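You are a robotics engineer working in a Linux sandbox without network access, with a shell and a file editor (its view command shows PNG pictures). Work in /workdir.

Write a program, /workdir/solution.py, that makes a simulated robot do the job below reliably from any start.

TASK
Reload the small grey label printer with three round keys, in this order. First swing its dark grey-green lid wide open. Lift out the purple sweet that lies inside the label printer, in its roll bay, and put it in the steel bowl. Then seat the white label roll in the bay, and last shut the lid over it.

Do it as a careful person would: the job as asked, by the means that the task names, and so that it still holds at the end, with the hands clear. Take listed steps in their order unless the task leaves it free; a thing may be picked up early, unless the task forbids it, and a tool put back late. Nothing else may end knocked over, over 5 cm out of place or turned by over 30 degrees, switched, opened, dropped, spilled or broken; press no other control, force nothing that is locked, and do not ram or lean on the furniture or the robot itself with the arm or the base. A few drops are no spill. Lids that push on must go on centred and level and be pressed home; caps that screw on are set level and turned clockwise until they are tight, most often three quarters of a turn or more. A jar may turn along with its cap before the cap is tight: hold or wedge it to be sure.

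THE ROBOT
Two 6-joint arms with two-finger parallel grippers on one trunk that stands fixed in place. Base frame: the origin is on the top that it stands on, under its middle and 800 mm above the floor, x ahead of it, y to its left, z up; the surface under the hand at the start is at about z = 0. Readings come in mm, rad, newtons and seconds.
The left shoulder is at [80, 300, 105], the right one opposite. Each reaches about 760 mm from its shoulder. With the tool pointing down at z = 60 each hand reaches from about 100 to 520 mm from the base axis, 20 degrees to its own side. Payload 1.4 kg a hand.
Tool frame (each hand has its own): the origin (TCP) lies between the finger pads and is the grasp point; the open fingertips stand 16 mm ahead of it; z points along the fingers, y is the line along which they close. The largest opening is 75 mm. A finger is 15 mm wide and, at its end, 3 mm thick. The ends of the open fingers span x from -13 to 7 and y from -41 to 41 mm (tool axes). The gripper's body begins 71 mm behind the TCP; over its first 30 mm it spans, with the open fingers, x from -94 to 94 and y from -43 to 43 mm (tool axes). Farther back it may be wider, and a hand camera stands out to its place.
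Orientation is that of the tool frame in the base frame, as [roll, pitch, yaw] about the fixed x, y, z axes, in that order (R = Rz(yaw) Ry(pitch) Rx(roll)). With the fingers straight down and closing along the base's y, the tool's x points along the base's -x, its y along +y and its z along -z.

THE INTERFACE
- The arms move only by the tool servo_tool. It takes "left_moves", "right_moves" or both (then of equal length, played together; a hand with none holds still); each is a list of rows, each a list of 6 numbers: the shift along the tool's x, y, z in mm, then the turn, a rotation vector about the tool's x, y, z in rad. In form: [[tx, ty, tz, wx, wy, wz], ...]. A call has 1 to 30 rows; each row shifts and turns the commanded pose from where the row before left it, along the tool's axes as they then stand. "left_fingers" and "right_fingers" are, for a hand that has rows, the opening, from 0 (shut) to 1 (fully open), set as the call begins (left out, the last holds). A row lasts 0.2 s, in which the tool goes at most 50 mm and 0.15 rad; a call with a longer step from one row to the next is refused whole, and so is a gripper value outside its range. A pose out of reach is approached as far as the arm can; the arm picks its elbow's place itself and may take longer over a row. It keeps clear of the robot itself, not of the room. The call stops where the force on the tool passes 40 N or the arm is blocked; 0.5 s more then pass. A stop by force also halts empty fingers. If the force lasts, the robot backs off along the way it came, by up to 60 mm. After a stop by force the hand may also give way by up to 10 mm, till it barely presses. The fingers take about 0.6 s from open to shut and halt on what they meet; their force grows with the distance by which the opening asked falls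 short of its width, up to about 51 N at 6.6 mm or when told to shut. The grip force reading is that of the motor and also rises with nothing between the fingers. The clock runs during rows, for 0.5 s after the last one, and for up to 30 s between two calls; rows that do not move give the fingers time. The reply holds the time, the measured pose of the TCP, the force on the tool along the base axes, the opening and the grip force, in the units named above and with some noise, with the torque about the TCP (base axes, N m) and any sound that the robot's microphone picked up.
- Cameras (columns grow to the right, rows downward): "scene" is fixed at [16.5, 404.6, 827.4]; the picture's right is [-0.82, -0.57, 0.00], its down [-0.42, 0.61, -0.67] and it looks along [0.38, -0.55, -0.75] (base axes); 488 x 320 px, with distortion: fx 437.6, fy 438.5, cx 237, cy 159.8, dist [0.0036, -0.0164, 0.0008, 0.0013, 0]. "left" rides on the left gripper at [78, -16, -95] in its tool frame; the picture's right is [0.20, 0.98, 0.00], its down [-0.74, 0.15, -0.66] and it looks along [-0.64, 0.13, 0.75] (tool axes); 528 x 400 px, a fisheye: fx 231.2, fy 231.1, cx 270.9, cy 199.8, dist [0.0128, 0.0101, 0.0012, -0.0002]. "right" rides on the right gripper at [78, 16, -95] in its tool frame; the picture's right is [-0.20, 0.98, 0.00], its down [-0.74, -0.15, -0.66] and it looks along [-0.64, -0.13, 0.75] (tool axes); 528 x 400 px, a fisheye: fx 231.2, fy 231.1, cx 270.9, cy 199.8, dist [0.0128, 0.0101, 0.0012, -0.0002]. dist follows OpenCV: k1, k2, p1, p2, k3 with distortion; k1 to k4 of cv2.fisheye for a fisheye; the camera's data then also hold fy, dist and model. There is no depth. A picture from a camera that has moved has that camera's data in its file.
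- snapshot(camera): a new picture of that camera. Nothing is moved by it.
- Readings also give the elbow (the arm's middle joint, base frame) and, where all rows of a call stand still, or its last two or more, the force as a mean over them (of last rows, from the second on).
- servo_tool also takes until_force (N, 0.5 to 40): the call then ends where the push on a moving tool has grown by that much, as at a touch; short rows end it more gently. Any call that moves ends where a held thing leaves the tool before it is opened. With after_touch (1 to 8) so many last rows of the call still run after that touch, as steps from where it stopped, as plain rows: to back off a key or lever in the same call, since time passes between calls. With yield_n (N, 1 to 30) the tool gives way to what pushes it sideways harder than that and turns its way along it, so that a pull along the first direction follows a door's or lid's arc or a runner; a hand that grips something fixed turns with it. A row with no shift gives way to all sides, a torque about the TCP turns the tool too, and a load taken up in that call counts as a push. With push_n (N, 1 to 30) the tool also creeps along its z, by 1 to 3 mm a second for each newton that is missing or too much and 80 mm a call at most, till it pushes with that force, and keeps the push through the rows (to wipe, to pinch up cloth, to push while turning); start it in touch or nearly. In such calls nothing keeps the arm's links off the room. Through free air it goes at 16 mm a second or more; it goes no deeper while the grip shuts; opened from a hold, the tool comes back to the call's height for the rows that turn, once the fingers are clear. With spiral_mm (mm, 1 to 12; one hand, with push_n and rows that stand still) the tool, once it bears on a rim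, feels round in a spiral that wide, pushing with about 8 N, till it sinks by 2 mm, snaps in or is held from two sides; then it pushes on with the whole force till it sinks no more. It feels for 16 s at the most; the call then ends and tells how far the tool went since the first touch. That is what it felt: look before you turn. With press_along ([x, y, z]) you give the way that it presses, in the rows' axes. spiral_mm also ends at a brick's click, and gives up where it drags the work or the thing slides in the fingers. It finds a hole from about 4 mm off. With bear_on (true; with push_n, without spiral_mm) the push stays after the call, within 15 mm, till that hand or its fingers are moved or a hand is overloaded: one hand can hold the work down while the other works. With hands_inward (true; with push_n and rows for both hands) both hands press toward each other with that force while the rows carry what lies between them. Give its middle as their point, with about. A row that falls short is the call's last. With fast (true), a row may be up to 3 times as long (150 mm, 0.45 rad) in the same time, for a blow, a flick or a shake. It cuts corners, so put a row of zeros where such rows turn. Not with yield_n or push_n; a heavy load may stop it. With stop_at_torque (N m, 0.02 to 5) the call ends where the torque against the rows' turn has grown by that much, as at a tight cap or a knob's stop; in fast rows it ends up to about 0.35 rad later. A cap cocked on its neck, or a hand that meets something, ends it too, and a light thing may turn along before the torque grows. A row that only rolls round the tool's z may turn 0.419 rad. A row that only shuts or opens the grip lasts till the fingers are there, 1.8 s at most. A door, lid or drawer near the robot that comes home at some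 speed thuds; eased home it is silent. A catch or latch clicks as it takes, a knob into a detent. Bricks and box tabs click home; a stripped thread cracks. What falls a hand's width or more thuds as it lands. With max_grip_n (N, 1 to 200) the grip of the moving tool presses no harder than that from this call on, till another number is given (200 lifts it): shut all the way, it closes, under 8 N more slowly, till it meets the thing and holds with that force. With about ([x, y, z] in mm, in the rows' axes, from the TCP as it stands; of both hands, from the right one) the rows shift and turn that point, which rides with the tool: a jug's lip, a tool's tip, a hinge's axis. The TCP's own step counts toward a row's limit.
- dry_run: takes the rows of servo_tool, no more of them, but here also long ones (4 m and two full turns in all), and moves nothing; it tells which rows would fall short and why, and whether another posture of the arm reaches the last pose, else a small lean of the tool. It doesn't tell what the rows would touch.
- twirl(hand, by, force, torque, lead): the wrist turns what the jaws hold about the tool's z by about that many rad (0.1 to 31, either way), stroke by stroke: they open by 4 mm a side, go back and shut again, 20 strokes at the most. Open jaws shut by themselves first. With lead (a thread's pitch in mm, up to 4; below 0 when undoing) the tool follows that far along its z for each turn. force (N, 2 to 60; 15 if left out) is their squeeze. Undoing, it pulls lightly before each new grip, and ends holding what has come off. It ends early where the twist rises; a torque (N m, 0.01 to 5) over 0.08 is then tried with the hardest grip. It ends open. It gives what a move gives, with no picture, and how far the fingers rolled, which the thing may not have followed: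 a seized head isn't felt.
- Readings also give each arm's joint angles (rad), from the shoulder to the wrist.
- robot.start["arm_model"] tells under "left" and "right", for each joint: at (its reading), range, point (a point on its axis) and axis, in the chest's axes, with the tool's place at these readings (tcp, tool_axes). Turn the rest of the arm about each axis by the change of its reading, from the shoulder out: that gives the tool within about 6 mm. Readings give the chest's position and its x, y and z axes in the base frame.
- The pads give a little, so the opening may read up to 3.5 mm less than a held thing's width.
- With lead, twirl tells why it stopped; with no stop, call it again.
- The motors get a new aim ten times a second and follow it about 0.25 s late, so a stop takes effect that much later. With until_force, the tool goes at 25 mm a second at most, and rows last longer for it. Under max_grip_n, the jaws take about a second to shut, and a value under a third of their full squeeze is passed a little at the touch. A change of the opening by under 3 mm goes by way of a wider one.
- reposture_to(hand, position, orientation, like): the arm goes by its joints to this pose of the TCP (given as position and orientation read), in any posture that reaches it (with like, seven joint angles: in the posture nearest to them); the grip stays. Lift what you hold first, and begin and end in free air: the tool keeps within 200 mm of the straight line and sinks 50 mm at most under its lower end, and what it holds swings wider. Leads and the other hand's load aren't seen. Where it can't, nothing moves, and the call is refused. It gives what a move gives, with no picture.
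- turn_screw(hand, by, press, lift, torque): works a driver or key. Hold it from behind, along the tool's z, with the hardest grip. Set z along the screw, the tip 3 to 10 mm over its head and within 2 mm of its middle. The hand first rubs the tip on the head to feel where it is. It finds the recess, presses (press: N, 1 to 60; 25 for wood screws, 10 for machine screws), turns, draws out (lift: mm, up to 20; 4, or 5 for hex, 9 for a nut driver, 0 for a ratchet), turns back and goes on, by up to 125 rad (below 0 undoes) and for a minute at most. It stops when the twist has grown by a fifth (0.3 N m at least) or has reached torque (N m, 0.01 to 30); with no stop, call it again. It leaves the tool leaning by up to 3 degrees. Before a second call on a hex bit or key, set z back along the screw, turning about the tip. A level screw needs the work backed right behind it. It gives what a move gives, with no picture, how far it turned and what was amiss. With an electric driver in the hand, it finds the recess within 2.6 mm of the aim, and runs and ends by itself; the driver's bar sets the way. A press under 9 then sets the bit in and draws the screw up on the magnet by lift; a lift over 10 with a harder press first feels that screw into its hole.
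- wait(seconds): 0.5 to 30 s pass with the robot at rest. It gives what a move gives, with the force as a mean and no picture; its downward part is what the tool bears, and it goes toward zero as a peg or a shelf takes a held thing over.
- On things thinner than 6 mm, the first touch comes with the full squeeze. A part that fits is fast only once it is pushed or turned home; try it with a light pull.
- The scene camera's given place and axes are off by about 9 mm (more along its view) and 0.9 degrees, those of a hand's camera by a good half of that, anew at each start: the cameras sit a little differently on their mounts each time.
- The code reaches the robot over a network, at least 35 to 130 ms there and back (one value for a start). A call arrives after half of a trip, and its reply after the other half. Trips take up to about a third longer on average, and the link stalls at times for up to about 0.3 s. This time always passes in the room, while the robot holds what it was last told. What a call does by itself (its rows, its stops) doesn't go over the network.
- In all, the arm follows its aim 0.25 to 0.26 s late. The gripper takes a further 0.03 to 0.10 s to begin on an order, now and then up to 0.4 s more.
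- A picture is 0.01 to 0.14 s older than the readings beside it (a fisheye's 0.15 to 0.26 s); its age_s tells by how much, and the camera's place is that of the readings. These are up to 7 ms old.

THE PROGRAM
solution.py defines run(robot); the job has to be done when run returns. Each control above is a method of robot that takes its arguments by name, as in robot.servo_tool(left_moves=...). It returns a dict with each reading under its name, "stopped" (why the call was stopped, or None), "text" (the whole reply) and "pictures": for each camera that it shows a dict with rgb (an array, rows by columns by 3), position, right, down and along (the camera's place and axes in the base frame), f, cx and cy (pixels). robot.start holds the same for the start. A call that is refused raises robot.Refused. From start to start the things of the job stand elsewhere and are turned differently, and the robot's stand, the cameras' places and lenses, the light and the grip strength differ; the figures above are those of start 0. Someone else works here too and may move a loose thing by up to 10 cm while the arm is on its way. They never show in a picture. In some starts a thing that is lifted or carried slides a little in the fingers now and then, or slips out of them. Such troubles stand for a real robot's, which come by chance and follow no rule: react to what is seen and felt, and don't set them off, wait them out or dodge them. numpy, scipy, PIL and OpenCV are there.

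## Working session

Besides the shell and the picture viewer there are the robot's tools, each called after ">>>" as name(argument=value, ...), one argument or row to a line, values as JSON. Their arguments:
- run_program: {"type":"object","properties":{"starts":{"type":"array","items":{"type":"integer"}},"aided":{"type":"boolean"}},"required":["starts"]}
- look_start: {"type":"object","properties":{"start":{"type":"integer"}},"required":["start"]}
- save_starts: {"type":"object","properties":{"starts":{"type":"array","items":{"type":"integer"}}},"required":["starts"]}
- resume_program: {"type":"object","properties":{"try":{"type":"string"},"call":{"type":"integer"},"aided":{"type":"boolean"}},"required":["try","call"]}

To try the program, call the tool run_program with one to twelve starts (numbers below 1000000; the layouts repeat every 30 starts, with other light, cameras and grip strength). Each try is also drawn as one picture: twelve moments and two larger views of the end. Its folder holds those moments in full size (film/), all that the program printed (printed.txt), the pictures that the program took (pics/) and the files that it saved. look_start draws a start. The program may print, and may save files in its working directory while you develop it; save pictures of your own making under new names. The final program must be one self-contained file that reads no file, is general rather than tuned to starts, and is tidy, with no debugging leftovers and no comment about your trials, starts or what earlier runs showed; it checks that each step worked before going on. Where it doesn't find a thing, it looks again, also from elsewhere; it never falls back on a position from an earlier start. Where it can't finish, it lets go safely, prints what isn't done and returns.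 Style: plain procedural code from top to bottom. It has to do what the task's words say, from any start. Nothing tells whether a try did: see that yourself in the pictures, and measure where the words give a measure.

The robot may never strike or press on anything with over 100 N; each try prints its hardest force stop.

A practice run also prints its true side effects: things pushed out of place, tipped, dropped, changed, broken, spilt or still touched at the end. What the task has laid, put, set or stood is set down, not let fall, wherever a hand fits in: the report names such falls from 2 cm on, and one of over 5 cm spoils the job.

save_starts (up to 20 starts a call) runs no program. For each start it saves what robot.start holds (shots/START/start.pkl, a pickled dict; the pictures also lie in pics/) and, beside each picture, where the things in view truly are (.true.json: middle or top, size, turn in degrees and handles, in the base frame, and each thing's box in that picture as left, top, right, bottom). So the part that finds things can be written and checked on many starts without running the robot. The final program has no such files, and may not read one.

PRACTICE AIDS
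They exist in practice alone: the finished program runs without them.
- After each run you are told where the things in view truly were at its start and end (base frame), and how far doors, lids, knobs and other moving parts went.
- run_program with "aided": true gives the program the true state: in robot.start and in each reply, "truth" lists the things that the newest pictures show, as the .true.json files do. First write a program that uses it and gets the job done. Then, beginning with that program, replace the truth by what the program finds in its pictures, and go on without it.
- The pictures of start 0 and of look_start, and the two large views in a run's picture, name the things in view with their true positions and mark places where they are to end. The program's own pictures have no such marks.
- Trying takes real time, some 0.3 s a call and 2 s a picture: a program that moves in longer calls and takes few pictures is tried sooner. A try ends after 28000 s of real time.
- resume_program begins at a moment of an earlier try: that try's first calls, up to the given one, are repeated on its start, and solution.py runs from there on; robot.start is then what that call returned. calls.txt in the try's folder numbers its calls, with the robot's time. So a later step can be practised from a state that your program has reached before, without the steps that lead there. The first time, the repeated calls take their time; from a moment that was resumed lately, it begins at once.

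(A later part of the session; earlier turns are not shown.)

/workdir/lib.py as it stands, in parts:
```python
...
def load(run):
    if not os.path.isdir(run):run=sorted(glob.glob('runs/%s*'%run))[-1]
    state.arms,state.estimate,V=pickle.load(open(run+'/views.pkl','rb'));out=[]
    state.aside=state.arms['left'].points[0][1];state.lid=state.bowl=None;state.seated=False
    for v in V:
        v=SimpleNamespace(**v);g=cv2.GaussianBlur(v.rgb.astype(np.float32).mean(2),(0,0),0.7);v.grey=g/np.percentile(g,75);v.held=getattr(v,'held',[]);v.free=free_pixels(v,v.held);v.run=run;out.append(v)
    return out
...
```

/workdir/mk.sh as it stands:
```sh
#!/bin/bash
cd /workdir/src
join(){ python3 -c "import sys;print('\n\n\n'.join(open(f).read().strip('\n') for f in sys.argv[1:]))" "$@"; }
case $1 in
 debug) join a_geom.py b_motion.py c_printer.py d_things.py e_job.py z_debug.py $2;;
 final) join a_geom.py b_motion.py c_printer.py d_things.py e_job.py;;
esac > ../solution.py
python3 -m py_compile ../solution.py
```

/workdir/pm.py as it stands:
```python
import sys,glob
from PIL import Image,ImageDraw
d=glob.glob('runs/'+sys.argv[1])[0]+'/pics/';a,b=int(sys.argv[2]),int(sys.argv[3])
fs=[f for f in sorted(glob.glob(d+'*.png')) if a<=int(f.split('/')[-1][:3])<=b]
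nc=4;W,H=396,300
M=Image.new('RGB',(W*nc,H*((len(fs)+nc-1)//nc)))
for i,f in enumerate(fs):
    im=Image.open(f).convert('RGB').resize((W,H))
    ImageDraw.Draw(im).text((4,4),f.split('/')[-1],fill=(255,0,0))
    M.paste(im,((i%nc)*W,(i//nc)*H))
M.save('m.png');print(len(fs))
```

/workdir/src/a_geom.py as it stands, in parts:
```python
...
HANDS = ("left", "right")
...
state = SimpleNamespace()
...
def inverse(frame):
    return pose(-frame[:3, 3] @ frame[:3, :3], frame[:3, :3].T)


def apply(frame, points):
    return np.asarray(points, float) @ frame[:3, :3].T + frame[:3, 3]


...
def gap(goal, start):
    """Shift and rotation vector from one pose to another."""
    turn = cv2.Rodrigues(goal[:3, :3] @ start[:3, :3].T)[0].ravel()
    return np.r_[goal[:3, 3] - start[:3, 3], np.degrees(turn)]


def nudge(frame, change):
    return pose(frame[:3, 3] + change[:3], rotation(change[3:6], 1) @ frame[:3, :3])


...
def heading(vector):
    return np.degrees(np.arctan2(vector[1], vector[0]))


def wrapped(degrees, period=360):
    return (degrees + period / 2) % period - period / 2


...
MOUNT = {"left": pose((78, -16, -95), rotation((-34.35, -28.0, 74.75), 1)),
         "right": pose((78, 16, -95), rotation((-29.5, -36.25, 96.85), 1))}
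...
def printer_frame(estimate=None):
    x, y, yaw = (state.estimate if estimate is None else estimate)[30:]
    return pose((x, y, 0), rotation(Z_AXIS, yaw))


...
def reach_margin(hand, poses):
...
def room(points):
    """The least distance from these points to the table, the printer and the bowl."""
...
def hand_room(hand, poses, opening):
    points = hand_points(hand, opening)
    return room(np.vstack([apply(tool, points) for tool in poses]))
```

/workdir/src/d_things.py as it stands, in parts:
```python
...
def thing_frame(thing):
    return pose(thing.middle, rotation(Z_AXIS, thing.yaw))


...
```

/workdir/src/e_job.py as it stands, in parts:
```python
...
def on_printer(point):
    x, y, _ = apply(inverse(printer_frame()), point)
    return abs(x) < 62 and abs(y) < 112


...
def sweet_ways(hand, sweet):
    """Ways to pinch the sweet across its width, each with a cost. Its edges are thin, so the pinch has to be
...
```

View /workdir/m.png

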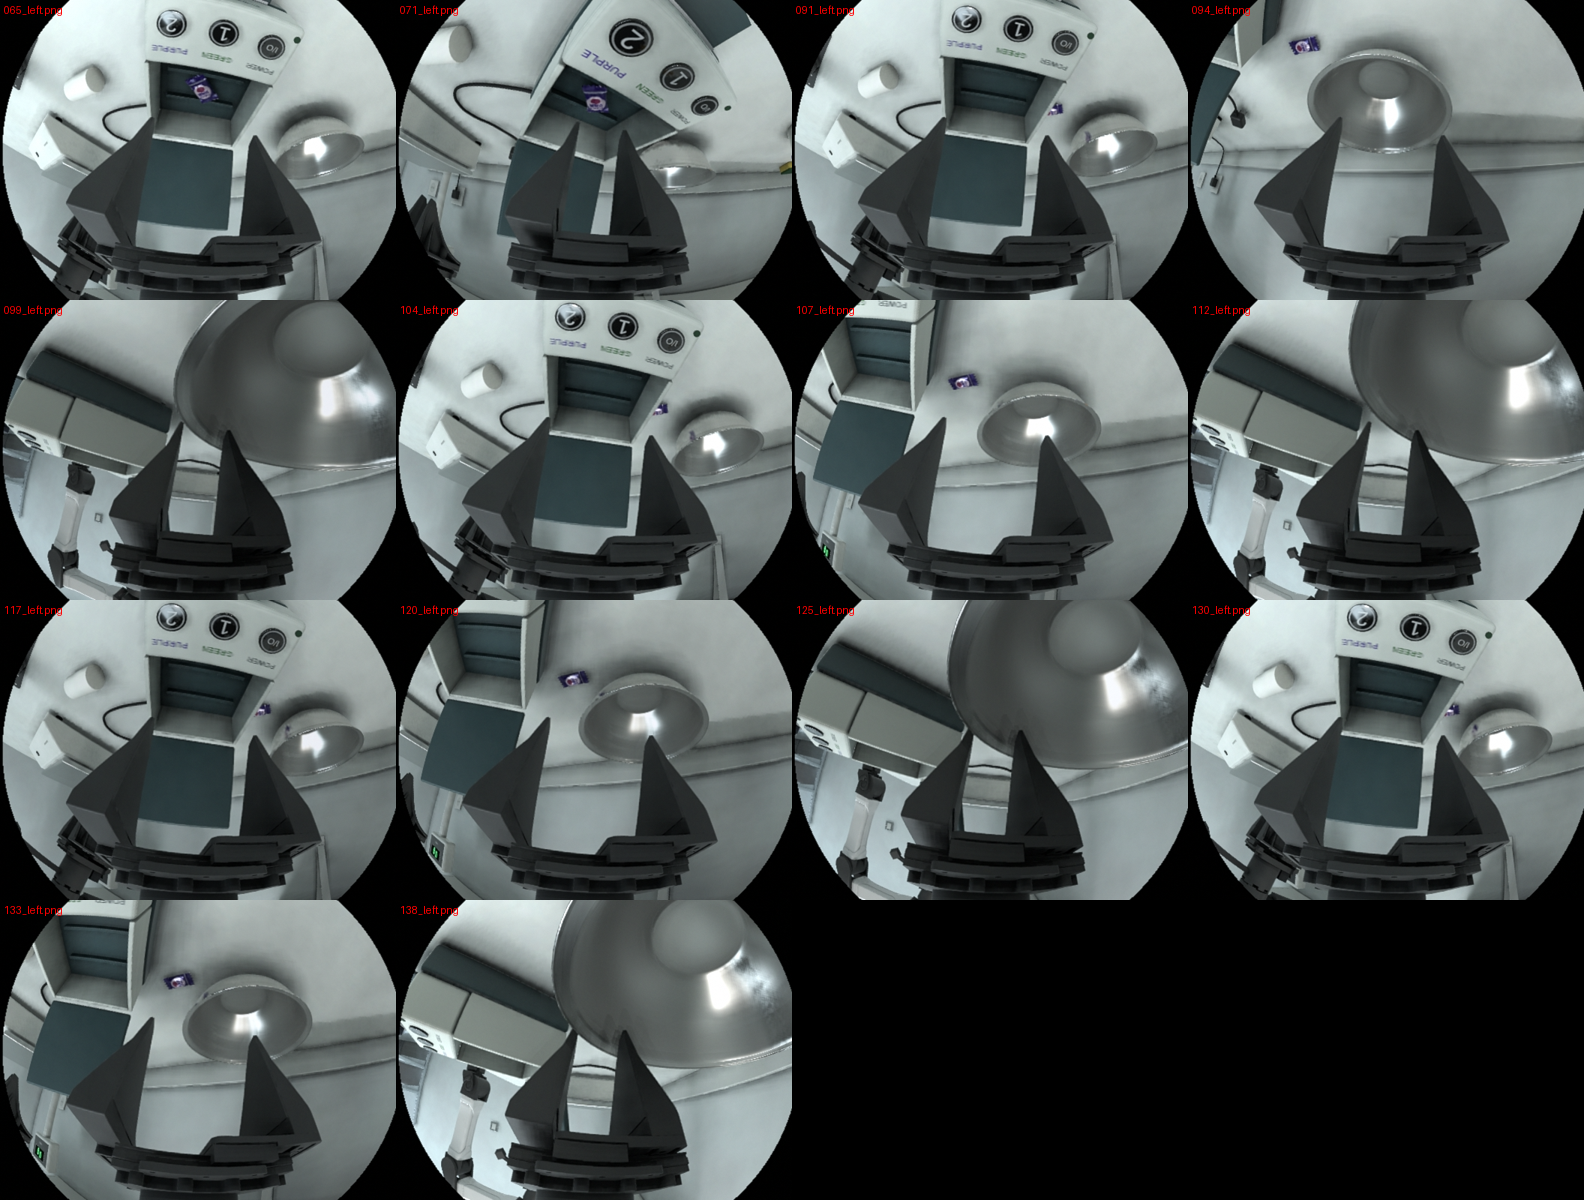

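```bash
cd /workdir && cat > solution.py <<'E'
def run(robot):
    print('\n'.join(l for l in robot.start['text'].split('\n') if not l.startswith(('right','chest'))))
    robot.snapshot(camera='left')
E
cat src/d_things.py
```

```text
# ---------------------------------------------------------------- finding the roll and the bowl by their outlines

def open_depths(view):
    """For each pixel, how far the camera sees before the printer is in the way; 0 where the pixel isn't free."""
    camera = inverse(printer_frame()) @ view.camera
    places = np.stack(np.meshgrid(*(np.arange(0, size, 2) + 0.5 for size in view.grey.shape[::-1])), -1)
    sights = rays(view, places).reshape(-1, 3) @ printer_frame()[:3, :3]
    depths = cast(printer_boxes(state.lid), camera[:3, 3], sights)[0].reshape(places.shape[:2])
    return np.minimum(depths, 1e4).repeat(2, 0).repeat(2, 1) * view.free


def shrunk(image, by):
    return cv2.erode(image, cv2.getStructuringElement(cv2.MORPH_ELLIPSE, (2 * by + 1,) * 2))


def light_depths(view):
    """The same without the edges of the printer and of dark things, which would mislead."""
    return shrunk(open_depths(view), 5) * shrunk(np.uint8(view.grey > 0.4), 3)


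def at_pixels(image, places):
    columns = places[..., 0].round().astype(int).clip(0, image.shape[1] - 1)
    rows = places[..., 1].round().astype(int).clip(0, image.shape[0] - 1)
    return image[rows, columns]


def edge_maps(view, spread, usable):
    """For twelve directions of the normal: how clearly a sharp edge, however faint, runs near each pixel."""
    fine = gradients(view, 0.7)
    sharp = np.linalg.norm(fine, axis=2) - np.linalg.norm(gradients(view, 2.5), axis=2)
    grain = np.median(np.abs(sharp[view.free > 0]))
    clear = np.clip((sharp - grain) / (0.003 + 2 * grain), 0, 1) * usable
    angle = np.arctan2(fine[..., 1], fine[..., 0])
    maps = [-shrunk(-(clear * np.cos(angle - k * np.pi / 12) ** 10).astype(np.float32), spread) for k in range(12)]
    return np.dstack([cv2.GaussianBlur(each, (0, 0), 0.8) - cv2.GaussianBlur(each, (0, 0), 14) for each in maps])


def outline_scores(view, maps, depths, points, tangents, weights):
    """How well each of many outlines lies on the picture's edges; the less of it shows, the less it counts."""
    places, normals = edge_normals(view, points, tangents, view.camera)
    seen = weights * (at_pixels(depths, places) > np.linalg.norm(points - view.camera[:3, 3], axis=-1))
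    direction = (np.arctan2(normals[..., 1], normals[..., 0]) * 12 / np.pi).round().astype(int) % 12
    votes = np.take_along_axis(at_pixels(maps, places), direction[..., None], -1)[..., 0]
    return 2 * (votes * seen).sum(1) / (seen + 0.6).sum(1)


def best_match(view, depths, outline, guesses, steps, plausible=None):
    """Refine the best of many guesses, which lie steps apart. Returns the best one's score and values."""
    best = 0, None
    if not len(guesses):
        return best
    wide, narrow, guesses = edge_maps(view, 3, depths > 0), edge_maps(view, 0, depths > 0), np.array(guesses, float)
    scores = np.concatenate([outline_scores(view, wide, depths, *outline(part, 1))
                             for part in np.array_split(guesses, len(guesses) // 1000 + 1)])
    offsets = np.array(list(product(*(np.linspace(-step, step, 7) if step else [0] for step in steps))))
    for _ in range(8):
        guess = guesses[scores.argmax()]
        scores[(np.abs(guesses - guess) <= 1.5 * np.array(steps)).all(1)] = -1
        for scale in (1, 0.5, 0.2):
            fine = outline_scores(view, narrow, depths, *outline(guess + offsets * scale, 2))
            guess = guess + offsets[fine.argmax()] * scale
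        if fine.max() > best[0] and (plausible is None or plausible(guess)):
            best = fine.max(), guess
    return best


def places_in_view(view, height, step, reach):
    """A grid of places at one height that the camera sees, out to some distance from it."""
    span = np.arange(-reach, reach, step)
    grid = np.stack(np.meshgrid(span, span, [0]), -1).reshape(-1, 3) + (*view.camera[:2, 3], height)
    near = np.linalg.norm(grid - view.camera[:3, 3], axis=1) < reach
    return grid[near & (np.linalg.norm(project(view, grid) - view.centre + (0, 40), axis=1) < 240)]


def roll_outline(view, middles, axes, density):
    """The rims and sides of rolls as the camera sees them: points, tangents and weights."""
    middles, axes = middles[:, None], axes[:, None]
    sight = view.camera[:3, 3] - middles
    along = (sight * axes).sum(-1, keepdims=True)
    radial = sight - along * axes
    limit = np.arccos(np.minimum(1, ROLL_RADIUS / np.linalg.norm(radial, axis=-1, keepdims=True)))
    toward = unit(radial)
    across = np.cross(axes, toward)
    slant = np.sin(limit) * (unit(sight) * toward).sum(-1, keepdims=True)
    around = np.linspace(-np.pi, np.pi, 14 * density, endpoint=False)[:, None]
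    stations = np.linspace(-0.43, 0.43, 6 * density)[:, None] * ROLL_LENGTH
    points, tangents, weights = [], [], []
    for side in (-1, 1):
        points.append(middles + axes * side * ROLL_LENGTH / 2
                      + ROLL_RADIUS * (toward * np.cos(around) + across * np.sin(around)))
        tangents.append(across * np.cos(around) - toward * np.sin(around))
        weights.append((np.abs(around) < limit) | (along * side > ROLL_LENGTH / 2 + 10))
        points.append(middles + axes * stations
                      + ROLL_RADIUS * (toward * np.cos(limit) + side * across * np.sin(limit)))
        tangents.append(axes + 0 * stations)
        weights.append(np.clip(2 * slant - 0.3, 0, 1) + 0 * stations)
    points, tangents, weights = (np.concatenate(part, 1) for part in (points, tangents, weights))
    return points, tangents, weights[..., 0] * np.clip((points[..., 2] - middles[..., 2] + ROLL_RADIUS) / 14, 0.2, 1)


def thing_frame(thing):
    return pose(thing.middle, rotation(Z_AXIS, thing.yaw))


def roll_surface(middle, yaw, angles):
    """Points on a lying roll, at these angles from its ridge."""
    local = [(s, ROLL_RADIUS * np.sin(angle), ROLL_RADIUS * np.cos(angle))
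             for s in np.linspace(-26, 26, 27) for angle in np.radians(angles)]
    return apply(pose(middle, rotation(Z_AXIS, yaw)), local)


def find_roll(view):
    """The roll, lying in the bay or on the table; out at the robot's side, among other things, it has to be plainer."""
    def outline(values, density):
        yaws = np.radians(values[:, 3])
        return roll_outline(view, values[:, :3], np.c_[np.cos(yaws), np.sin(yaws), 0 * yaws], density)

    def white(values):
        points = roll_surface(values[:3], values[3], (-20, 0, 20))
        places = project(view, points)
        seen = at_pixels(depths, places) > np.linalg.norm(points - view.camera[:3, 3], axis=1)
        return seen.mean() > 0.3 and np.percentile(sample(view.grey, places[seen]), 60) > 0.7

    depths = open_depths(view)
    in_printer = [(*apply(printer_frame(), (x, BAY_MIDDLE + y, BAY_FLOOR + ROLL_RADIUS + 1)), yaw)
                  for x, y, yaw in product(range(-25, 26, 5), range(-35, 36, 5), range(0, 180, 12))]
    score, values = best_match(view, depths, outline, in_printer if state.lid > 45 else [], (5, 5, 0, 12), white)
    if score < 0.45:
        places = places_in_view(view, ROLL_RADIUS, 5, 320)
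        x, y, _ = apply(inverse(printer_frame()), places).T
        places = places[(abs(x) > 78) | (y < -85) | (y > 128)]
        on_table = [(*place, yaw) for place, yaw in product(places, range(0, 180, 12))]
        score, values = best_match(view, light_depths(view), outline, on_table, (5, 5, 0, 12), white)
    if score and abs(values[1]) > state.aside + 20:
        score -= 0.1
    return SimpleNamespace(middle=values[:3], yaw=values[3], score=score, view=view) if score > 0.2 else None


def roll_in_hand(view, held):
    """The roll's pose in the tool's frame: it may have slid or pivoted between the fingers."""
    tool = true_tool(view.hand, view.joints)

    def outline(values, density):
        pitch = np.radians(values[:, 3])
        axes = np.c_[np.cos(pitch), 0 * pitch, np.sin(pitch)] @ tool[:3, :3].T
        return roll_outline(view, apply(tool, values[:, :3]), axes, density)

    guesses = list(product(range(-24, 25, 3), [0], range(-9, 25, 3), range(-60, 61, 6)))
    score, values = best_match(view, free_pixels(view, []) * 1e4, outline, guesses, (3, 1, 3, 6))
    return pose(values[:3] * (1, 0, 1), rotation(Y_AXIS, -values[3])) if score > 0.3 else held


def cord_pixels(view):
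    black = np.uint8((view.grey < 0.38) & (shrunk(open_depths(view), 4) > 1000))
    _, patches, sizes, _ = cv2.connectedComponentsWithStats(black)
    return np.argwhere(black & (sizes[:, 2:4].max(1) > 30)[patches])[:, ::-1]


def under_cord(roll):
    """Whether the printer's black cord runs over the roll, and so hides a part of it."""
    view, places = roll.view, cord_pixels(roll.view)
    outline = cv2.convexHull(project(view, roll_surface(roll.middle, roll.yaw, range(0, 360, 20))).astype(np.int32))
    in_front = at_pixels(shrunk(cv2.fillConvexPoly(np.zeros_like(view.free), outline, 1), 2), places) > 0
    along, across, _ = apply(inverse(thing_frame(roll)), at_height(view, places, 2 * ROLL_RADIUS + 8)).T
    return np.sum(in_front & (np.abs(along) < ROLL_LENGTH / 2 + 5) & (np.abs(across) < ROLL_RADIUS + 5)) > 8


def find_bowl(view):
    """The place where the bowl stands, from the two circles of its rim, which enclose dull steel."""
    angles = np.linspace(0, 2 * np.pi, 60, endpoint=False)
    circle = np.c_[np.cos(angles), np.sin(angles), 0 * angles]

    def outline(middles, density):
        radial = circle[::2 // density]
        points = middles[:, None] + np.vstack([radial * BOWL_RADIUS, radial * BOWL_MOUTH])
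        return points, np.tile(np.cross(Z_AXIS, radial), (2, 1)), np.ones(points.shape[:2])

    def tone(middle, radii, percentile):
        places = project(view, middle + np.vstack([circle * radius for radius in radii]))
        places = places[at_pixels(view.free, places) > 0]
        return np.percentile(sample(view.grey, places), percentile) if len(places) else np.nan

    def dull(middle):
        return tone(middle, (30, 50, 70), 50) < 0.78 * tone(middle, (110, 125, 150), 80)

    places = np.vstack([places_in_view(view, BOWL_HEIGHT + rise, 5, 480) for rise in (-3, 3)])
    x, y, _ = apply(inverse(printer_frame()), places).T
    places = places[((abs(x) > 140) | (abs(y) > 180)) & (unit(view.camera[:3, 3] - places)[:, 2] > 0.3)]
    score, middle = best_match(view, light_depths(view), outline, places, (5, 5, 3), dull)
    return SimpleNamespace(middle=middle - (0, 0, BOWL_HEIGHT), score=score) if score > 0.22 else None


# ---------------------------------------------------------------- finding the sweet by its colour

def purple_patches(view):
    """The outlines of the picture's purple patches."""
    rgb = cv2.GaussianBlur(view.rgb.astype(np.float32), (0, 0), 0.8)
    red, green, blue = np.moveaxis(rgb / np.median(rgb[view.grey > 0.8], 0), -1, 0)
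    purple = ((blue - green) / (blue + green + 0.1) > 0.1) & (red > green) & (view.free > 0)
    purple = cv2.morphologyEx(np.uint8(purple), cv2.MORPH_CLOSE, np.ones((5, 5), np.uint8))
    contours = cv2.findContours(purple, cv2.RETR_EXTERNAL, cv2.CHAIN_APPROX_NONE)[0]
    return [cv2.convexHull(contour)[:, 0] for contour in contours if len(contour) > 15]


def resting_height(view, pixel):
    """The height of a sweet seen at this pixel: on the printer's top, in its bay, in the bowl or on the table."""
    x, y, _ = apply(inverse(printer_frame()), at_height(view, pixel, 94))
    if abs(x) < 60 and -66 < y < -6:
        return 94
    x, y, _ = apply(inverse(printer_frame()), at_height(view, pixel, 49))
    if abs(x) < 55 and (-6 < y < 106 or -112 < y < -66):
        return 49 if y > -6 else 43
    to_rim, to_floor = (np.linalg.norm((at_height(view, pixel, z) - state.bowl)[:2]) for z in (BOWL_HEIGHT, 10))
    if to_rim < BOWL_RADIUS:
        return 10 if to_floor < 60 else 25
    return SWEET_HEIGHT / 2 if to_floor > 60 else None


def find_sweet(view):
    """The purple patch that is most nearly of the sweet's size."""
    sweet, least = None, 1
    for patch in purple_patches(view):
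        height = resting_height(view, patch.mean(0))
        if height is not None:
            middle, sides, angle = cv2.minAreaRect(np.float32(at_height(view, patch, height + 1.5)[:, :2]))
            misfit = max(abs(max(sides) - SWEET_LENGTH) / 18, abs(min(sides) - SWEET_WIDTH) / 10)
            if misfit < least and np.linalg.norm(middle - view.camera[:2, 3]) < 350:
                least = misfit
                sweet = SimpleNamespace(middle=np.array([*middle, height]), yaw=angle + 90 * (sides[1] > sides[0]))
    return sweet
```

>>> resume_program(
  try="030_start3024",
  call=65,
)

```text
start 3024: the program ran to its end; ended at 104 s after 1 calls; force stops 0; side effects: stray purple is still touched; picture: runs/031_start3024/film.png
truly, at the start (base frame, mm): lid of the label printer middle [306.0, -22.0, 92.0], turned to -0.0 degrees (shut 0.0, open 105.0); steel mixing bowl middle [516.0, 119.0, 40.0], turned -4.0 degrees; label roll middle [212.0, -194.0, 21.0], turned -105.0 degrees; label printer cord middle [363.0, -221.0, 9.0]; purple tub lid middle [370.0, 430.0, 64.0], turned -90.0 degrees; label printer plug middle [518.0, -248.0, 21.0], turned -129.0 degrees; tub with the purple lid middle [370.0, 430.0, 33.0], turned -90.0 degrees; green tub lid middle [230.0, 430.0, 64.0], turned -90.0 degrees; tub with the green lid middle [230.0, 430.0, 33.0], turned -90.0 degrees; shop scale middle [370.0, -530.0, 210.0], turned -90.0 degrees; green sweets key of the label printer middle [234.0, 39.0, 89.0], slid to -0.0 (shut 0.0, open 2.0); sweet scoop middle [300.0, 565.0, 21.0], turned 2.0 degrees; label printer middle [267.0, 11.0, 44.0], turned -130.0 degrees; purple sweets key of the label printer middle [210.0, 9.0, 89.0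], slid to -0.0 (shut 0.0, open 2.0); tongs middle [326.0, 690.0, 15.0], turned 0.0 degrees; shop scale cord middle [647.0, -655.0, 30.0]
truly, at the end (base frame, mm): lid of the label printer middle [364.0, -71.0, 147.0], turned to 102.4 degrees (shut 0.0, open 105.0); purple sweet middle [278.0, -15.0, 116.0], turned -105.0 degrees; steel mixing bowl middle [516.0, 119.0, 40.0], turned -4.0 degrees; label roll middle [212.0, -194.0, 21.0], turned -105.0 degrees; roll bay of the label printer top [305.0, -21.0, 39.0], turned -130.0 degrees; green sweets key of the label printer middle [234.0, 39.0, 89.0], slid to -0.0 (shut 0.0, open 2.0); purple sweets key of the label printer middle [210.0, 9.0, 89.0], slid to -0.0 (shut 0.0, open 2.0); power key of the label printer middle [258.0, 68.0, 89.0], slid to -0.0 (shut 0.0, open 2.0); label printer middle [267.0, 11.0, 44.0], turned -130.0 degrees; label printer cord middle [363.0, -221.0, 9.0]; label printer plug middle [518.0, -248.0, 21.0], turned -129.0 degrees; shop scale middle [370.0, -530.0, 210.0], turned -90.0 degrees
truly, parts that move: lid of the label printer turns from 0 (shut) to 105 (open) degrees: -0 at the start, -0 to 102.4 on the way, 102.4 at the end; green sweets key of the label printer slides from 0 (shut) to 2 (open) mm: -0 at the start, -0 to -0 on the way, -0 at the end; purple sweets key of the label printer slides from 0 (shut) to 2 (open) mm: -0 at the start, -0 to -0 on the way, -0 at the end; power key of the label printer slides from 0 (shut) to 2 (open) mm: -0 at the start, -0 to -0 on the way, -0 at the end
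clock: 103.9
left_position: [271.5, -17.1, 128.6]
left_orientation: [3.119, 0.468, 2.813]
left_ft_force: [1.1, 0.9, -2.1]
left_torque: [-0.05, -0.02, -0.02]
left_gripper_width: 23.3
left_finger_force: 15.1
left_joint angles: [1.052, 0.225, 0.0, 1.571, 1.0, 1.892, 0.672]
left_elbow: [97.7, 230.0, 361.2]
left joints allow a turn about the tool's z of: [2.793, -1.396]
```

>>> resume_program(
  try="030_start3024",
  call=67,
)

```text
start 3024: the program ran to its end; ended at 110 s after 1 calls; force stops 0; side effects: stray purple is still touched; picture: runs/032_start3024/film.png
truly, at the start (base frame, mm): lid of the label printer middle [306.0, -22.0, 92.0], turned to -0.0 degrees (shut 0.0, open 105.0); steel mixing bowl middle [516.0, 119.0, 40.0], turned -4.0 degrees; label roll middle [212.0, -194.0, 21.0], turned -105.0 degrees; label printer cord middle [363.0, -221.0, 9.0]; purple tub lid middle [370.0, 430.0, 64.0], turned -90.0 degrees; label printer plug middle [518.0, -248.0, 21.0], turned -129.0 degrees; tub with the purple lid middle [370.0, 430.0, 33.0], turned -90.0 degrees; green tub lid middle [230.0, 430.0, 64.0], turned -90.0 degrees; tub with the green lid middle [230.0, 430.0, 33.0], turned -90.0 degrees; shop scale middle [370.0, -530.0, 210.0], turned -90.0 degrees; green sweets key of the label printer middle [234.0, 39.0, 89.0], slid to -0.0 (shut 0.0, open 2.0); sweet scoop middle [300.0, 565.0, 21.0], turned 2.0 degrees; label printer middle [267.0, 11.0, 44.0], turned -130.0 degrees; purple sweets key of the label printer middle [210.0, 9.0, 89.0], slid to -0.0 (shut 0.0, open 2.0); tongs middle [326.0, 690.0, 15.0], turned 0.0 degrees; shop scale cord middle [647.0, -655.0, 30.0]
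truly, at the end (base frame, mm): lid of the label printer middle [364.0, -71.0, 147.0], turned to 102.4 degrees (shut 0.0, open 105.0); purple sweet middle [498.0, 127.0, 116.0], turned -110.0 degrees; steel mixing bowl middle [516.0, 119.0, 40.0], turned -4.0 degrees; label roll middle [212.0, -194.0, 21.0], turned -105.0 degrees; roll bay of the label printer top [305.0, -21.0, 39.0], turned -130.0 degrees; label printer cord middle [363.0, -221.0, 9.0]; label printer plug middle [518.0, -248.0, 21.0], turned -129.0 degrees; label printer middle [267.0, 11.0, 44.0], turned -130.0 degrees; shop scale middle [370.0, -530.0, 210.0], turned -90.0 degrees; glass storage jar middle [606.0, 140.0, 512.0], turned -90.0 degrees
truly, parts that move: lid of the label printer turns from 0 (shut) to 105 (open) degrees: -0 at the start, -0 to 102.4 on the way, 102.4 at the end; green sweets key of the label printer slides from 0 (shut) to 2 (open) mm: -0 at the start, -0 to -0 on the way, -0 at the end; purple sweets key of the label printer slides from 0 (shut) to 2 (open) mm: -0 at the start, -0 to -0 on the way, -0 at the end; power key of the label printer slides from 0 (shut) to 2 (open) mm: -0 at the start, -0 to -0 on the way, -0 at the end
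clock: 109.5
left_position: [494.0, 127.4, 125.9]
left_orientation: [3.119, 0.393, 2.707]
left_ft_force: [-2.2, 1.6, -0.6]
left_torque: [0.01, -0.03, 0.04]
left_gripper_width: 23.3
left_finger_force: 15.1
left_joint angles: [0.384, 0.588, 0.0, 1.063, 1.096, 1.574, -0.045]
left_elbow: [212.7, 236.0, 324.2]
left joints allow a turn about the tool's z of: [2.094, -2.094]
```

```bash
cd /workdir && cp final_v2.py solution.py; cat lib.py | head -30; ls shots/0 shots/0/* | head -20; nproc; python3 - <<'E'
import json,glob
t=json.load(open(glob.glob('shots/0/**/*left.true.json',recursive=True)[0]))
print(str(t)[:600])
E
```

```text
import pickle,time,sys,glob,os
for f in ['a_geom','b_motion','c_printer','d_things','e_job']:
    if os.path.exists(f'src/{f}.py'):exec(open(f'src/{f}.py').read())
np.set_printoptions(precision=1,suppress=True,linewidth=170)
def load(run):
    if not os.path.isdir(run):run=sorted(glob.glob('runs/%s*'%run))[-1]
    state.arms,state.estimate,V=pickle.load(open(run+'/views.pkl','rb'));out=[]
    state.aside=state.arms['left'].points[0][1];state.lid=state.bowl=None;state.seated=False
    for v in V:
        v=SimpleNamespace(**v);g=cv2.GaussianBlur(v.rgb.astype(np.float32).mean(2),(0,0),0.7);v.grey=g/np.percentile(g,75);v.held=getattr(v,'held',[]);v.free=free_pixels(v,v.held);v.run=run;out.append(v)
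    return out
def restore(v):
    for k,x in vars(v.st).items():setattr(state,k,x.copy() if hasattr(x,'copy') else x)
def arm_pts(h,q):
    F=links(h,q);return np.array([apply(f,p) for f,p in zip(F,state.arms[h].points)])
def tri(obs):
    A=np.zeros((3,3));b=np.zeros(3)
    for v,uv in obs:
        d=rays(v,uv);M=np.eye(3)-np.outer(d,d);A+=M;b+=M@v.camera[:3,3]
    return np.linalg.solve(A,b)
def big(v,s=2):return cv2.resize(((v.rgb[:310,:,::-1]/255.)**.7*255).astype(np.uint8),None,fx=s,fy=s,interpolation=cv2.INTER_CUBIC)
def dots(im,P,col,s=2,r=1):
    for p in P:cv2.circle(im,(int((p[0]+.5)*s),int((p[1]+.5)*s)),r,col,-1)
def drawfit(v,fit,s=2):
    im=big(v,s);pts,pl,N,_=visible_edges(v,fit.camera,fit.lid,v.free);m,ok=find_edges(v,pl,N,2.5);g=ok&(np.abs(((m-pl)*N).sum(1))<1.2)
    dots(im,pl[g],(0,255,0),s);dots(im,pl[~g],(0,0,255),s,2);return im
def save(ims,nc=2):
    while len(ims)%nc:ims.append(ims[0]*0)
    cv2.imwrite('m.png',np.vstack([np.hstack(ims[i:i+nc]) for i in range(0,len(ims),nc)]))
shots/0/start.pkl

shots/0:
pics
start.pkl

shots/0/pics:
000_left.json
000_left.png
000_left.true.json
000_right.json
000_right.png
000_right.true.json
000_scene.json
000_scene.png
000_scene.true.json
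2
{'time_s': 0.0, 'things': [{'name': 'lid of the label printer', 'centre': [306.0, -22.0, 92.0], 'handles': [[268.0, 10.0, 105.0]], 'moves': 'turns', 'axis': [0.64, 0.77, 0.0], 'pivot': [352.0, -60.0, 89.0], 'now': -0.0, 'shut_open': [0.0, 105.0]}, {'name': 'steel mixing bowl', 'centre': [540.0, 159.0, 40.0], 'size': [190.0, 187.0, 80.0], 'yaw': 66.0, 'tilt': 0, 'foot_top_z': [0.0, 80.0], 'box': [64, 174, 211, 290]}, {'name': 'label roll', 'centre': [245.0, -178.0, 21.0], 'size': [60.0, 43.0, 43.0], 'yaw': 84.0, 'tilt': 0, 'foot_top_z': [0.0, 43.0]}, {'name': 'purple tub lid', 'centre': [370.0,
```

```bash
cd /workdir && cat > gap.py <<'E'
exec(open('lib.py').read())
import json
from multiprocessing import Pool
load('027_start3019');state.estimate[:]=0;state.lid=103
def layout(i):
    T={}
    for f in glob.glob(f'shots/{i}/pics/*.true.json'):
        for t in json.load(open(f))['things']:T[t['name']]=t
    return T['label printer']['centre'],T['steel mixing bowl']['centre']
L=[]
for i in range(30):
    try:L.append(layout(i))
    except KeyError:pass
def case(k):
    r=np.random.default_rng(k)
    while 1:
        p,b=L[r.integers(len(L))];state.estimate[30:]=p[0],p[1],-130;state.bowl=np.array([b[0],b[1],0.])
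        a=np.array([278,p[1]-26,0.]);m=a+(state.bowl-a)*r.uniform(.2,.9)+np.r_[r.normal(0,30,2),6]
        s=SimpleNamespace(middle=m,yaw=r.uniform(0,180))
        c=apply(thing_frame(s),list(product((-23,0,23),(-12,12),(3,6))))
        if room(c)>1 and not on_printer(m) and np.linalg.norm((m-state.bowl)[:2])>65:return s
def hid(hand,tool,s):
    cam=(tool@MOUNT[hand])[:3,3]
    return room(np.linspace(s.middle+(0,0,8),cam,40))<3
def best(hand,ch,op,s,vis=False):
    R=[]
    for c,w in ch:
        if hand_room(hand,w[-1:],op)<=1:continue
        sp=hand_room(hand,w+[nudge(w[1],gap(w[0],w[1])/3)],op)
        if sp>1:R.append((c-min(sp,12),len(R),w,sp))
    for c,_,w,sp in sorted(R):
        if (not vis or not hid(hand,w[0],s)) and reach_margin(hand,w)>.04:return c,w,sp
def one(k):
    s=case(k);o=[]
    x,y,_=apply(inverse(printer_frame()),s.middle)
    for h in HANDS:
        ch=sweet_ways(h,s);b=best(h,ch,32,s);v=best(h,ch,32,s,1) if b and hid(h,b[1][0],s) else b
        o.append('-' if b is None else 'V' if v is b else 'v' if v else 'h')
    return k,''.join(o),round(np.linalg.norm((s.middle-state.bowl)[:2])),round(x),round(y),round(wrapped(s.yaw-heading(state.bowl-s.middle),180))
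if __name__=='__main__':
    from collections import Counter
    R=Pool(2).map(one,range(80));print(len(L),Counter(r[1] for r in R))
    print([r for r in R if r[1][0]=='-'])
E
time OMP_NUM_THREADS=1 python3 gap.py
```

```text
Still running in the background as job /tmp/bash_jobs.1000/f083f0d19154 (pid 8690).
```

```bash
cd /workdir && awk '$1>75{printf "%s:%s ",$2,substr($4,1,3)}' runs/030_start3022/calls.txt | python3 -c "
import sys,itertools
t=sys.stdin.read().split()
print(' '.join('%s%s'%(g[0], '' if len(g)==1 else 'x%d'%len(g)) for g in (list(g) for k,g in itertools.groupby(t,key=lambda s:s.split(':')[1]))))"; for s in 3022 3049 3020 3026; do ls runs/030_start$s/pics | grep png | sed 's/.png//' | tail -n +14| tr '\n' ' '; echo; done; python3 pm.py 030_start3049 60 170
```

```text
130.5:ser 130.5:sna 136.2:dry 138.0:ser 138.0:sna 145.6:ser 146.3:dryx49 152.1:ser 152.2:sna 159.5:ser 159.7:dry 162.2:ser 162.2:sna 163.1:dry 166.1:ser 166.1:sna 171.8:dry 174.2:ser 174.2:sna 181.8:ser 182.5:dryx141 198.9:ser 199.1:dryx3 204.0:ser 204.1:sna 204.8:dry 208.9:ser 209.0:sna 214.7:dry 217.4:ser 217.5:sna 223.1:dry 226.1:ser 226.1:sna 233.5:ser 233.9:dryx141 248.4:ser 248.5:dryx3 254.1:ser 254.2:sna 255.0:dry 259.1:ser 259.1:sna 264.5:dry 267.4:ser 267.5:sna 274.2:dry 277.2:ser 277.2:sna 282.6:dry 289.3:serx2 291.6:dryx3 298.4:serx2 299.4:sna 305.6:serx7 315.2:dryx3 322.4:serx2 325.6:sna 331.8:dry 332.7:ser 332.8:sna 339.3:serx6 346.3:sna 348.5:dry 352.6:serx2 354.2:dry 360.7:serx2 361.7:sna 363.8:serx10 384.5:dry 388.9:ser 388.9:sna 389.4:dry 392.4:ser 392.4:dry 393.4:ser
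057_right 065_left 070_left 080_left 086_left 092_right 096_right 100_right 153_right 158_right 161_right 165_right 316_right 319_right 323_right 326_right 476_right 480_right 483_right 487_right 497_left 512_left 515_left 523_left 531_right 545_right 
058_right 065_left 071_left 085_left 093_left 099_right 103_right 108_right 122_right 126_right 129_right 134_right 148_right 151_right 155_right 160_right 173_right 176_right 180_right 188_left 191_left 197_right 200_right 205_right 215_right 218_right 224_right 229_right 242_right 
060_right 067_left 073_left 087_left 095_left 101_right 105_right 110_right 115_right 119_right 122_right 127_right 139_right 142_right 150_right 156_right 169_right 
059_right 066_left 072_left 083_left 086_left 090_left 093_left 103_left 108_right 112_right 117_right 122_right 126_right 129_right 134_right 147_right 150_right 159_right 165_right 177_right 
15
```

View /workdir/m.png

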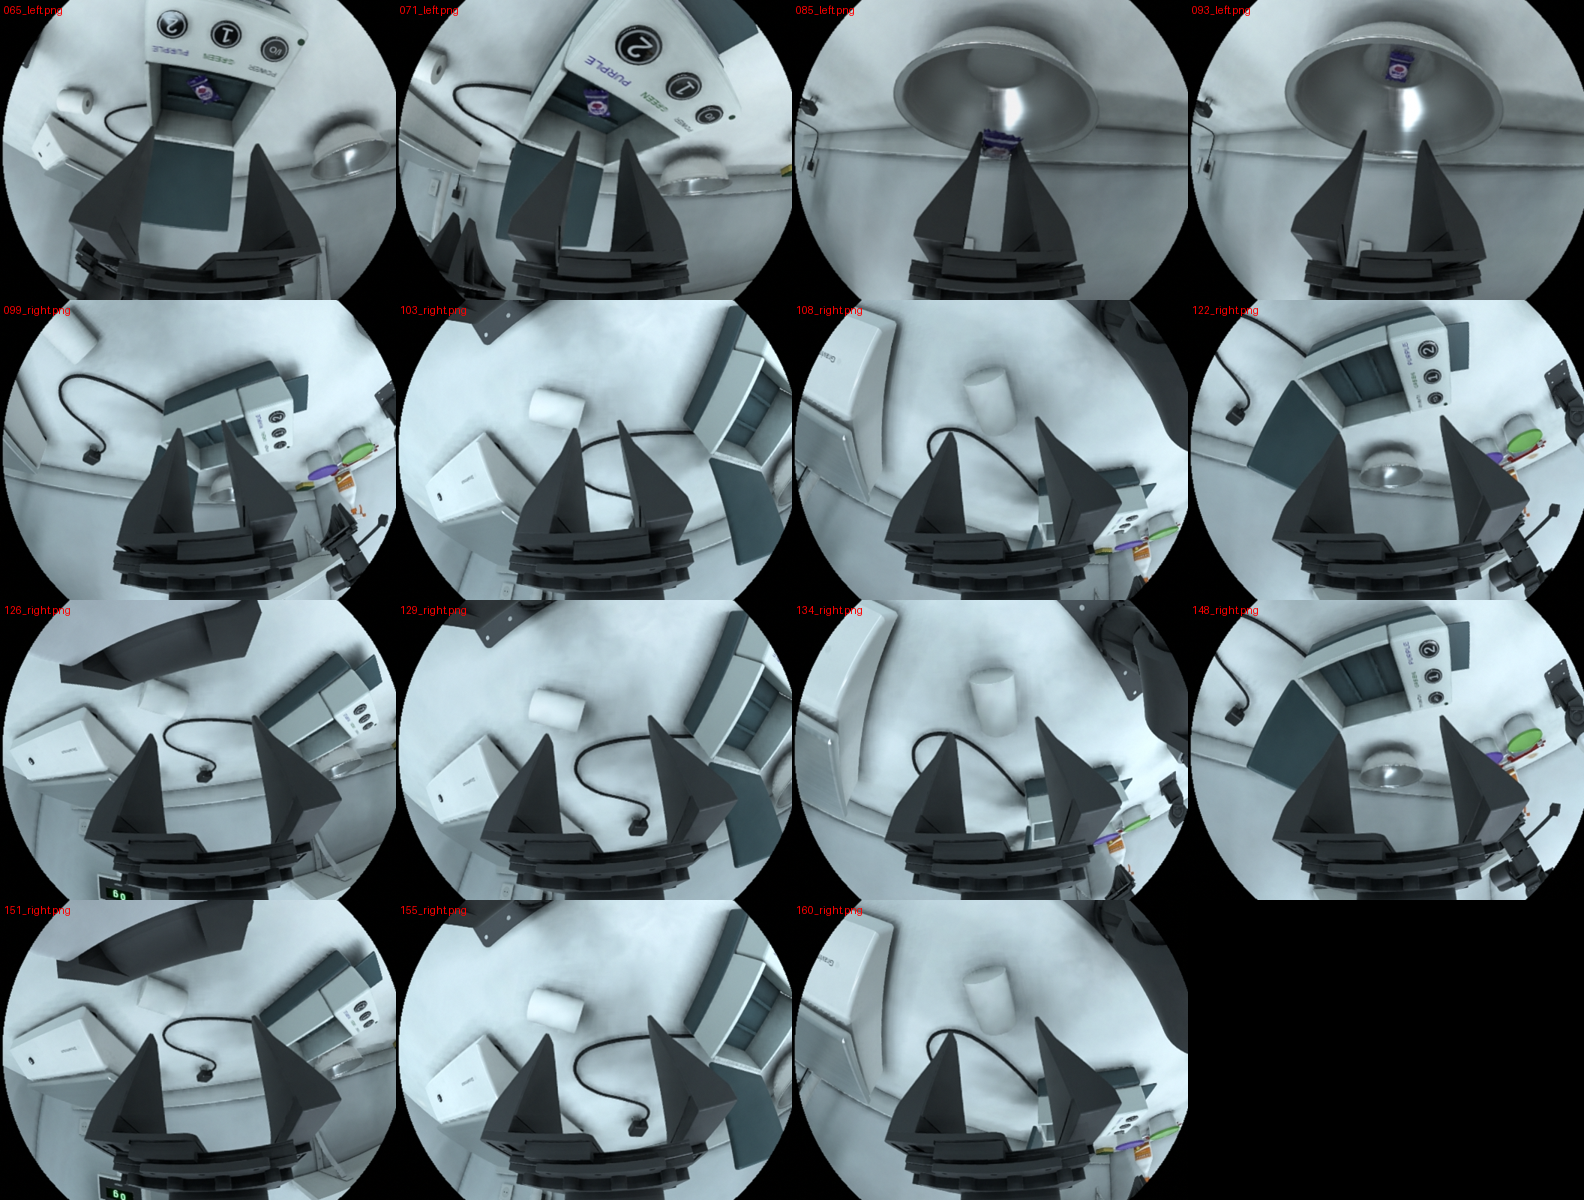

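```bash
cd /workdir && awk '$1>84 && $1<160{printf "%s:%s:%s ",$1,$2,substr($4,1,3)}' runs/030_start3049/calls.txt; cat /tmp/bash_jobs.1000/f083f0d19154/stdout; cat > solution.py <<'E'
def run(robot):
    print('\n'.join(l for l in robot.start['text'].split('\n') if not l.startswith(('left','chest','right_joint','right_elbow','right joints'))))
    robot.snapshot(camera='right')
E
for r in $(grep -l "leav\|left the\|lost" runs/02[1-3]*/log.txt); do echo $r; grep -B4 -h "leav\|left the\|lost" $r | grep -v settle | sed 's/ z\[[^]]*\]//g; s/  */ /g' | cut -c1-230 | tail -3; done | head -30
```

```text
85:151.8:dry 86:155.1:ser 87:155.2:sna 88:162.4:ser 89:163.2:ser 90:164.6:ser 91:165.5:ser 92:168.5:ser 93:171.3:ser 94:172.8:ser 95:173.6:ser 96:174.9:ser 97:175.2:dry 98:178.6:ser 99:178.7:sna 100:179.7:dry 101:182.3:ser 102:182.4:sna 103:188.2:dry 104:190.7:ser 105:190.9:sna 106:198.1:ser 107:199.3:dry 108:203.4:ser 109:203.5:sna 110:211.1:ser 111:212.0:ser 112:213.4:ser 113:214.3:ser 114:217.1:ser 115:219.3:ser 116:220.7:ser 117:221.6:ser 118:222.8:ser 119:223.2:dry 120:227.0:ser 121:227.1:sna 122:228.0:dry 123:230.7:ser 124:230.8:sna 125:236.5:dry 126:239.0:ser 127:239.1:sna 128:246.2:ser 129:246.9:dry 130:250.2:ser 131:250.4:sna 132:257.8:ser 133:258.6:ser 134:260.1:ser 135:261.0:ser 136:263.8:ser 137:266.6:ser 138:268.0:ser 139:268.9:ser 140:270.1:ser 141:270.4:dry 142:273.8:ser 143:274.0:sna 144:274.9:dry 145:277.7:ser 146:277.8:sna 147:283.1:dry 148:285.7:ser 149:285.8:sna 150:292.2:dry 151:294.1:ser 152:295.4:ser 153:298.4:ser 154:298.6:dry 155:301.9:ser 156:302.0:sna 157:302.8:dry 158:306.4:ser 159:306.5:sna runs/021_start125/log.txt
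slide right [1 P[ 168.1 -174.7 27.8]] -> True t164.1 e[-0. -0.6 -0.1 0.3 -0.1 0.1] F[ 0. -0. 2.] w61.6/0 
set_fingers right 0 25 -> True t166.8 e[-0.1 -0.2 -1. 0.1 0. -0.2] F[-2. -0. -0.] w42.2/24 
slide right [2 P[ 168. -180. 102.5]] 10 -> False t169.2 e[0. 0. 0. 0. 0. 0.] F[0. 0. 2.] w8.2/0 ['stopped in row 8 (right hand): the held thing left the tool; the commanded pose is now the measured one'] 
runs/021_start135/log.txt
slide right [1 P[ 245.1 -178.2 27.5]] 8 -> True t213.0 e[ 0.2 -0.6 0.3 -0.1 0.1 -0.2] F[0. 0. 2.] w62.6/0 
set_fingers right 0 25 -> True t215.7 e[ 0.2 -0.5 -0.7 -0.1 0.1 0.2] F[-0. -1. 0.] w42.2/21 
slide right [2 P[ 227.5 -183.9 99.6]] 10 -> False t217.9 e[0. 0. 0. 0. 0. 0.] F[0. 1. 2.] w16.1/0 ['stopped in row 8 (right hand): the held thing left the tool; the commanded pose is now the measured one'] 
runs/022_start132/log.txt
slide right [1 P[ 183.8 -203.8 27.6]] -> True t201.2 e[-0.2 -0.7 -1. -0.2 0.1 -0.2] F[-2. -1. -1.] w62.1/0 
set_fingers right 0 25 -> True t204.2 e[ 0.4 0.3 -0.4 -0.1 -0.1 0. ] F[0. 0. 2.] w42.3/21 
slide right [2 P[ 168.3 -202.8 100.5]] 10 -> False t207.1 e[0. 0. 0. 0. 0. 0.] F[0. 0. 0.] w18.6/0 ['stopped in row 8 (right hand): the held thing left the tool; the commanded pose is now the measured one'] 
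runs/022_start142/log.txt
slide right [1 P[ 90.9 -133.6 27.8]] 8 -> True t250.3 e[ 0. -0.4 0.2 -0.4 0.2 -0. ] F[1. 1. 1.] w61.9/0 
set_fingers right 0 25 -> True t253.2 e[-0.2 -0.4 0.2 -0.3 0.2 -0. ] F[ 0. -0. 1.] w42.1/23 
slide right [2 P[ 90.9 -133.6 102.8]] 10 -> False t255.3 e[0. 0. 0. 0. 0. 0.] F[-1. -0. 0.] w15.5/0 ['stopped in row 8 (right hand): the held thing left the tool; the commanded pose is now the measured one'] 
runs/023_start148/log.txt
slide right [1 P[ 270.5 -184.9 27.5]] -> True t165.1 e[ 0.2 -0.2 -0.1 -0.2 0.1 -0.1] F[-0. -0. 1.] w61.7/0 
set_fingers right 0 25 -> True t167.9 e[ 0.7 0.2 -0.8 -0.2 -0. 0. ] F[-2. -2. -0.] w42.5/22 
slide right [2 P[ 252.1 -187.2 99.6]] 10 -> False t170.5 e[0. 0. 0. 0. 0. 0.] F[ 1. -0. 2.] w17.0/0 ['stopped in row 8 (right hand): the held thing left the tool; the commanded pose is now the measured one'] 
```

>>> resume_program(
  try="030_start3049",
  call=93,
)

```text
start 3049: the program ran to its end; ended at 169 s after 1 calls; force stops 0; side effects: none; picture: runs/033_start3049/film.png
truly, at the start (base frame, mm): lid of the label printer middle [306.0, -122.0, 92.0], turned to -0.0 degrees (shut 0.0, open 105.0); steel mixing bowl middle [561.0, 90.0, 40.0], turned 170.0 degrees; label roll middle [218.0, -353.0, 21.0], turned 46.0 degrees; roll bay of the label printer top [305.0, -121.0, 39.0], turned -130.0 degrees; purple tub lid middle [370.0, 330.0, 64.0], turned -90.0 degrees; label printer cord middle [363.0, -321.0, 9.0]; label printer plug middle [518.0, -348.0, 21.0], turned -129.0 degrees; green tub lid middle [230.0, 330.0, 64.0], turned -90.0 degrees; tub with the green lid middle [230.0, 330.0, 33.0], turned -90.0 degrees; sweet scoop middle [300.0, 465.0, 21.0], turned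 2.0 degrees; label printer middle [267.0, -89.0, 44.0], turned -130.0 degrees; purple sweets key of the label printer middle [210.0, -91.0, 89.0], slid to -0.0 (shut 0.0, open 2.0); green sweets key of the label printer middle [234.0, -61.0, 89.0], slid to -0.0 (shut 0.0, open 2.0); power key of the label printer middle [258.0, -32.0, 89.0], slid to -0.0 (shut 0.0, open 2.0); tongs middle [326.0, 590.0, 15.0], turned 0.0 degrees; shop scale middle [370.0, -630.0, 210.0], turned -90.0 degrees
truly, at the end (base frame, mm): lid of the label printer middle [363.0, -174.0, 147.0], turned to 102.4 degrees (shut 0.0, open 105.0); steel mixing bowl middle [561.0, 90.0, 40.0], turned 170.0 degrees; label roll middle [217.0, -358.0, 22.0], turned 48.0 degrees; roll bay of the label printer top [304.0, -123.0, 39.0], turned -131.0 degrees; purple tub lid middle [370.0, 330.0, 64.0], turned -90.0 degrees; green tub lid middle [230.0, 330.0, 64.0], turned -90.0 degrees; label printer cord middle [362.0, -323.0, 9.0]; tub with the purple lid middle [370.0, 330.0, 33.0], turned -90.0 degrees; tub with the green lid middle [230.0, 330.0, 33.0], turned -90.0 degrees; purple sweets key of the label printer middle [210.0, -91.0, 89.0], slid to -0.0 (shut 0.0, open 2.0); sweet scoop middle [300.0, 465.0, 21.0], turned 2.0 degrees; label printer middle [267.0, -91.0, 44.0], turned -131.0 degrees; green sweets key of the label printer middle [235.0, -62.0, 89.0], slid to -0.0 (shut 0.0, open 2.0); label printer plug middle [518.0, -348.0, 21.0], turned -129.0 degrees; power key of the label printer middle [260.0, -34.0, 89.0], slid to -0.0 (shut 0.0, open 2.0); shop scale middle [370.0, -630.0, 210.0], turned -90.0 degrees
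truly, parts that move: lid of the label printer turns from 0 (shut) to 105 (open) degrees: -0 at the start, -0 to 103.1 on the way, 102.4 at the end; purple sweets key of the label printer slides from 0 (shut) to 2 (open) mm: -0 at the start, -0 to -0 on the way, -0 at the end; green sweets key of the label printer slides from 0 (shut) to 2 (open) mm: -0 at the start, -0 to -0 on the way, -0 at the end; power key of the label printer slides from 0 (shut) to 2 (open) mm: -0 at the start, -0 to -0 on the way, -0 at the end
clock: 169.1
right_position: [209.5, -350.3, 99.9]
right_orientation: [-2.962, 0.131, -2.349]
right_ft_force: [-0.7, 0.5, -0.6]
right_torque: [-0.02, -0.01, -0.02]
right_gripper_width: 18.6
right_finger_force: 0.1
stopped in row 8 (right hand): the held thing left the tool; the commanded pose is now the measured one
```

```bash
cd /workdir && cp final_v2.py solution.py; cat /tmp/bash_jobs.1000/f083f0d19154/stdout /tmp/bash_jobs.1000/f083f0d19154/stderr
```

```text
30 Counter({'VV': 54, 'V-': 9, '--': 7, 'vV': 3, 'Vv': 2, 'vv': 2, 'hh': 1, 'vh': 1, 'v-': 1})
[(3, '--', 172, -76, 81, -19), (5, '--', 172, -78, 73, -25), (9, '--', 203, -80, 4, -73), (31, '--', 191, -65, 67, -27), (46, '--', 247, -80, 31, -39), (59, '--', 263, -67, 57, -29), (79, '--', 269, -71, 60, -29)]

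real	12m34.171s
user	23m13.196s
sys	0m0.545s
```

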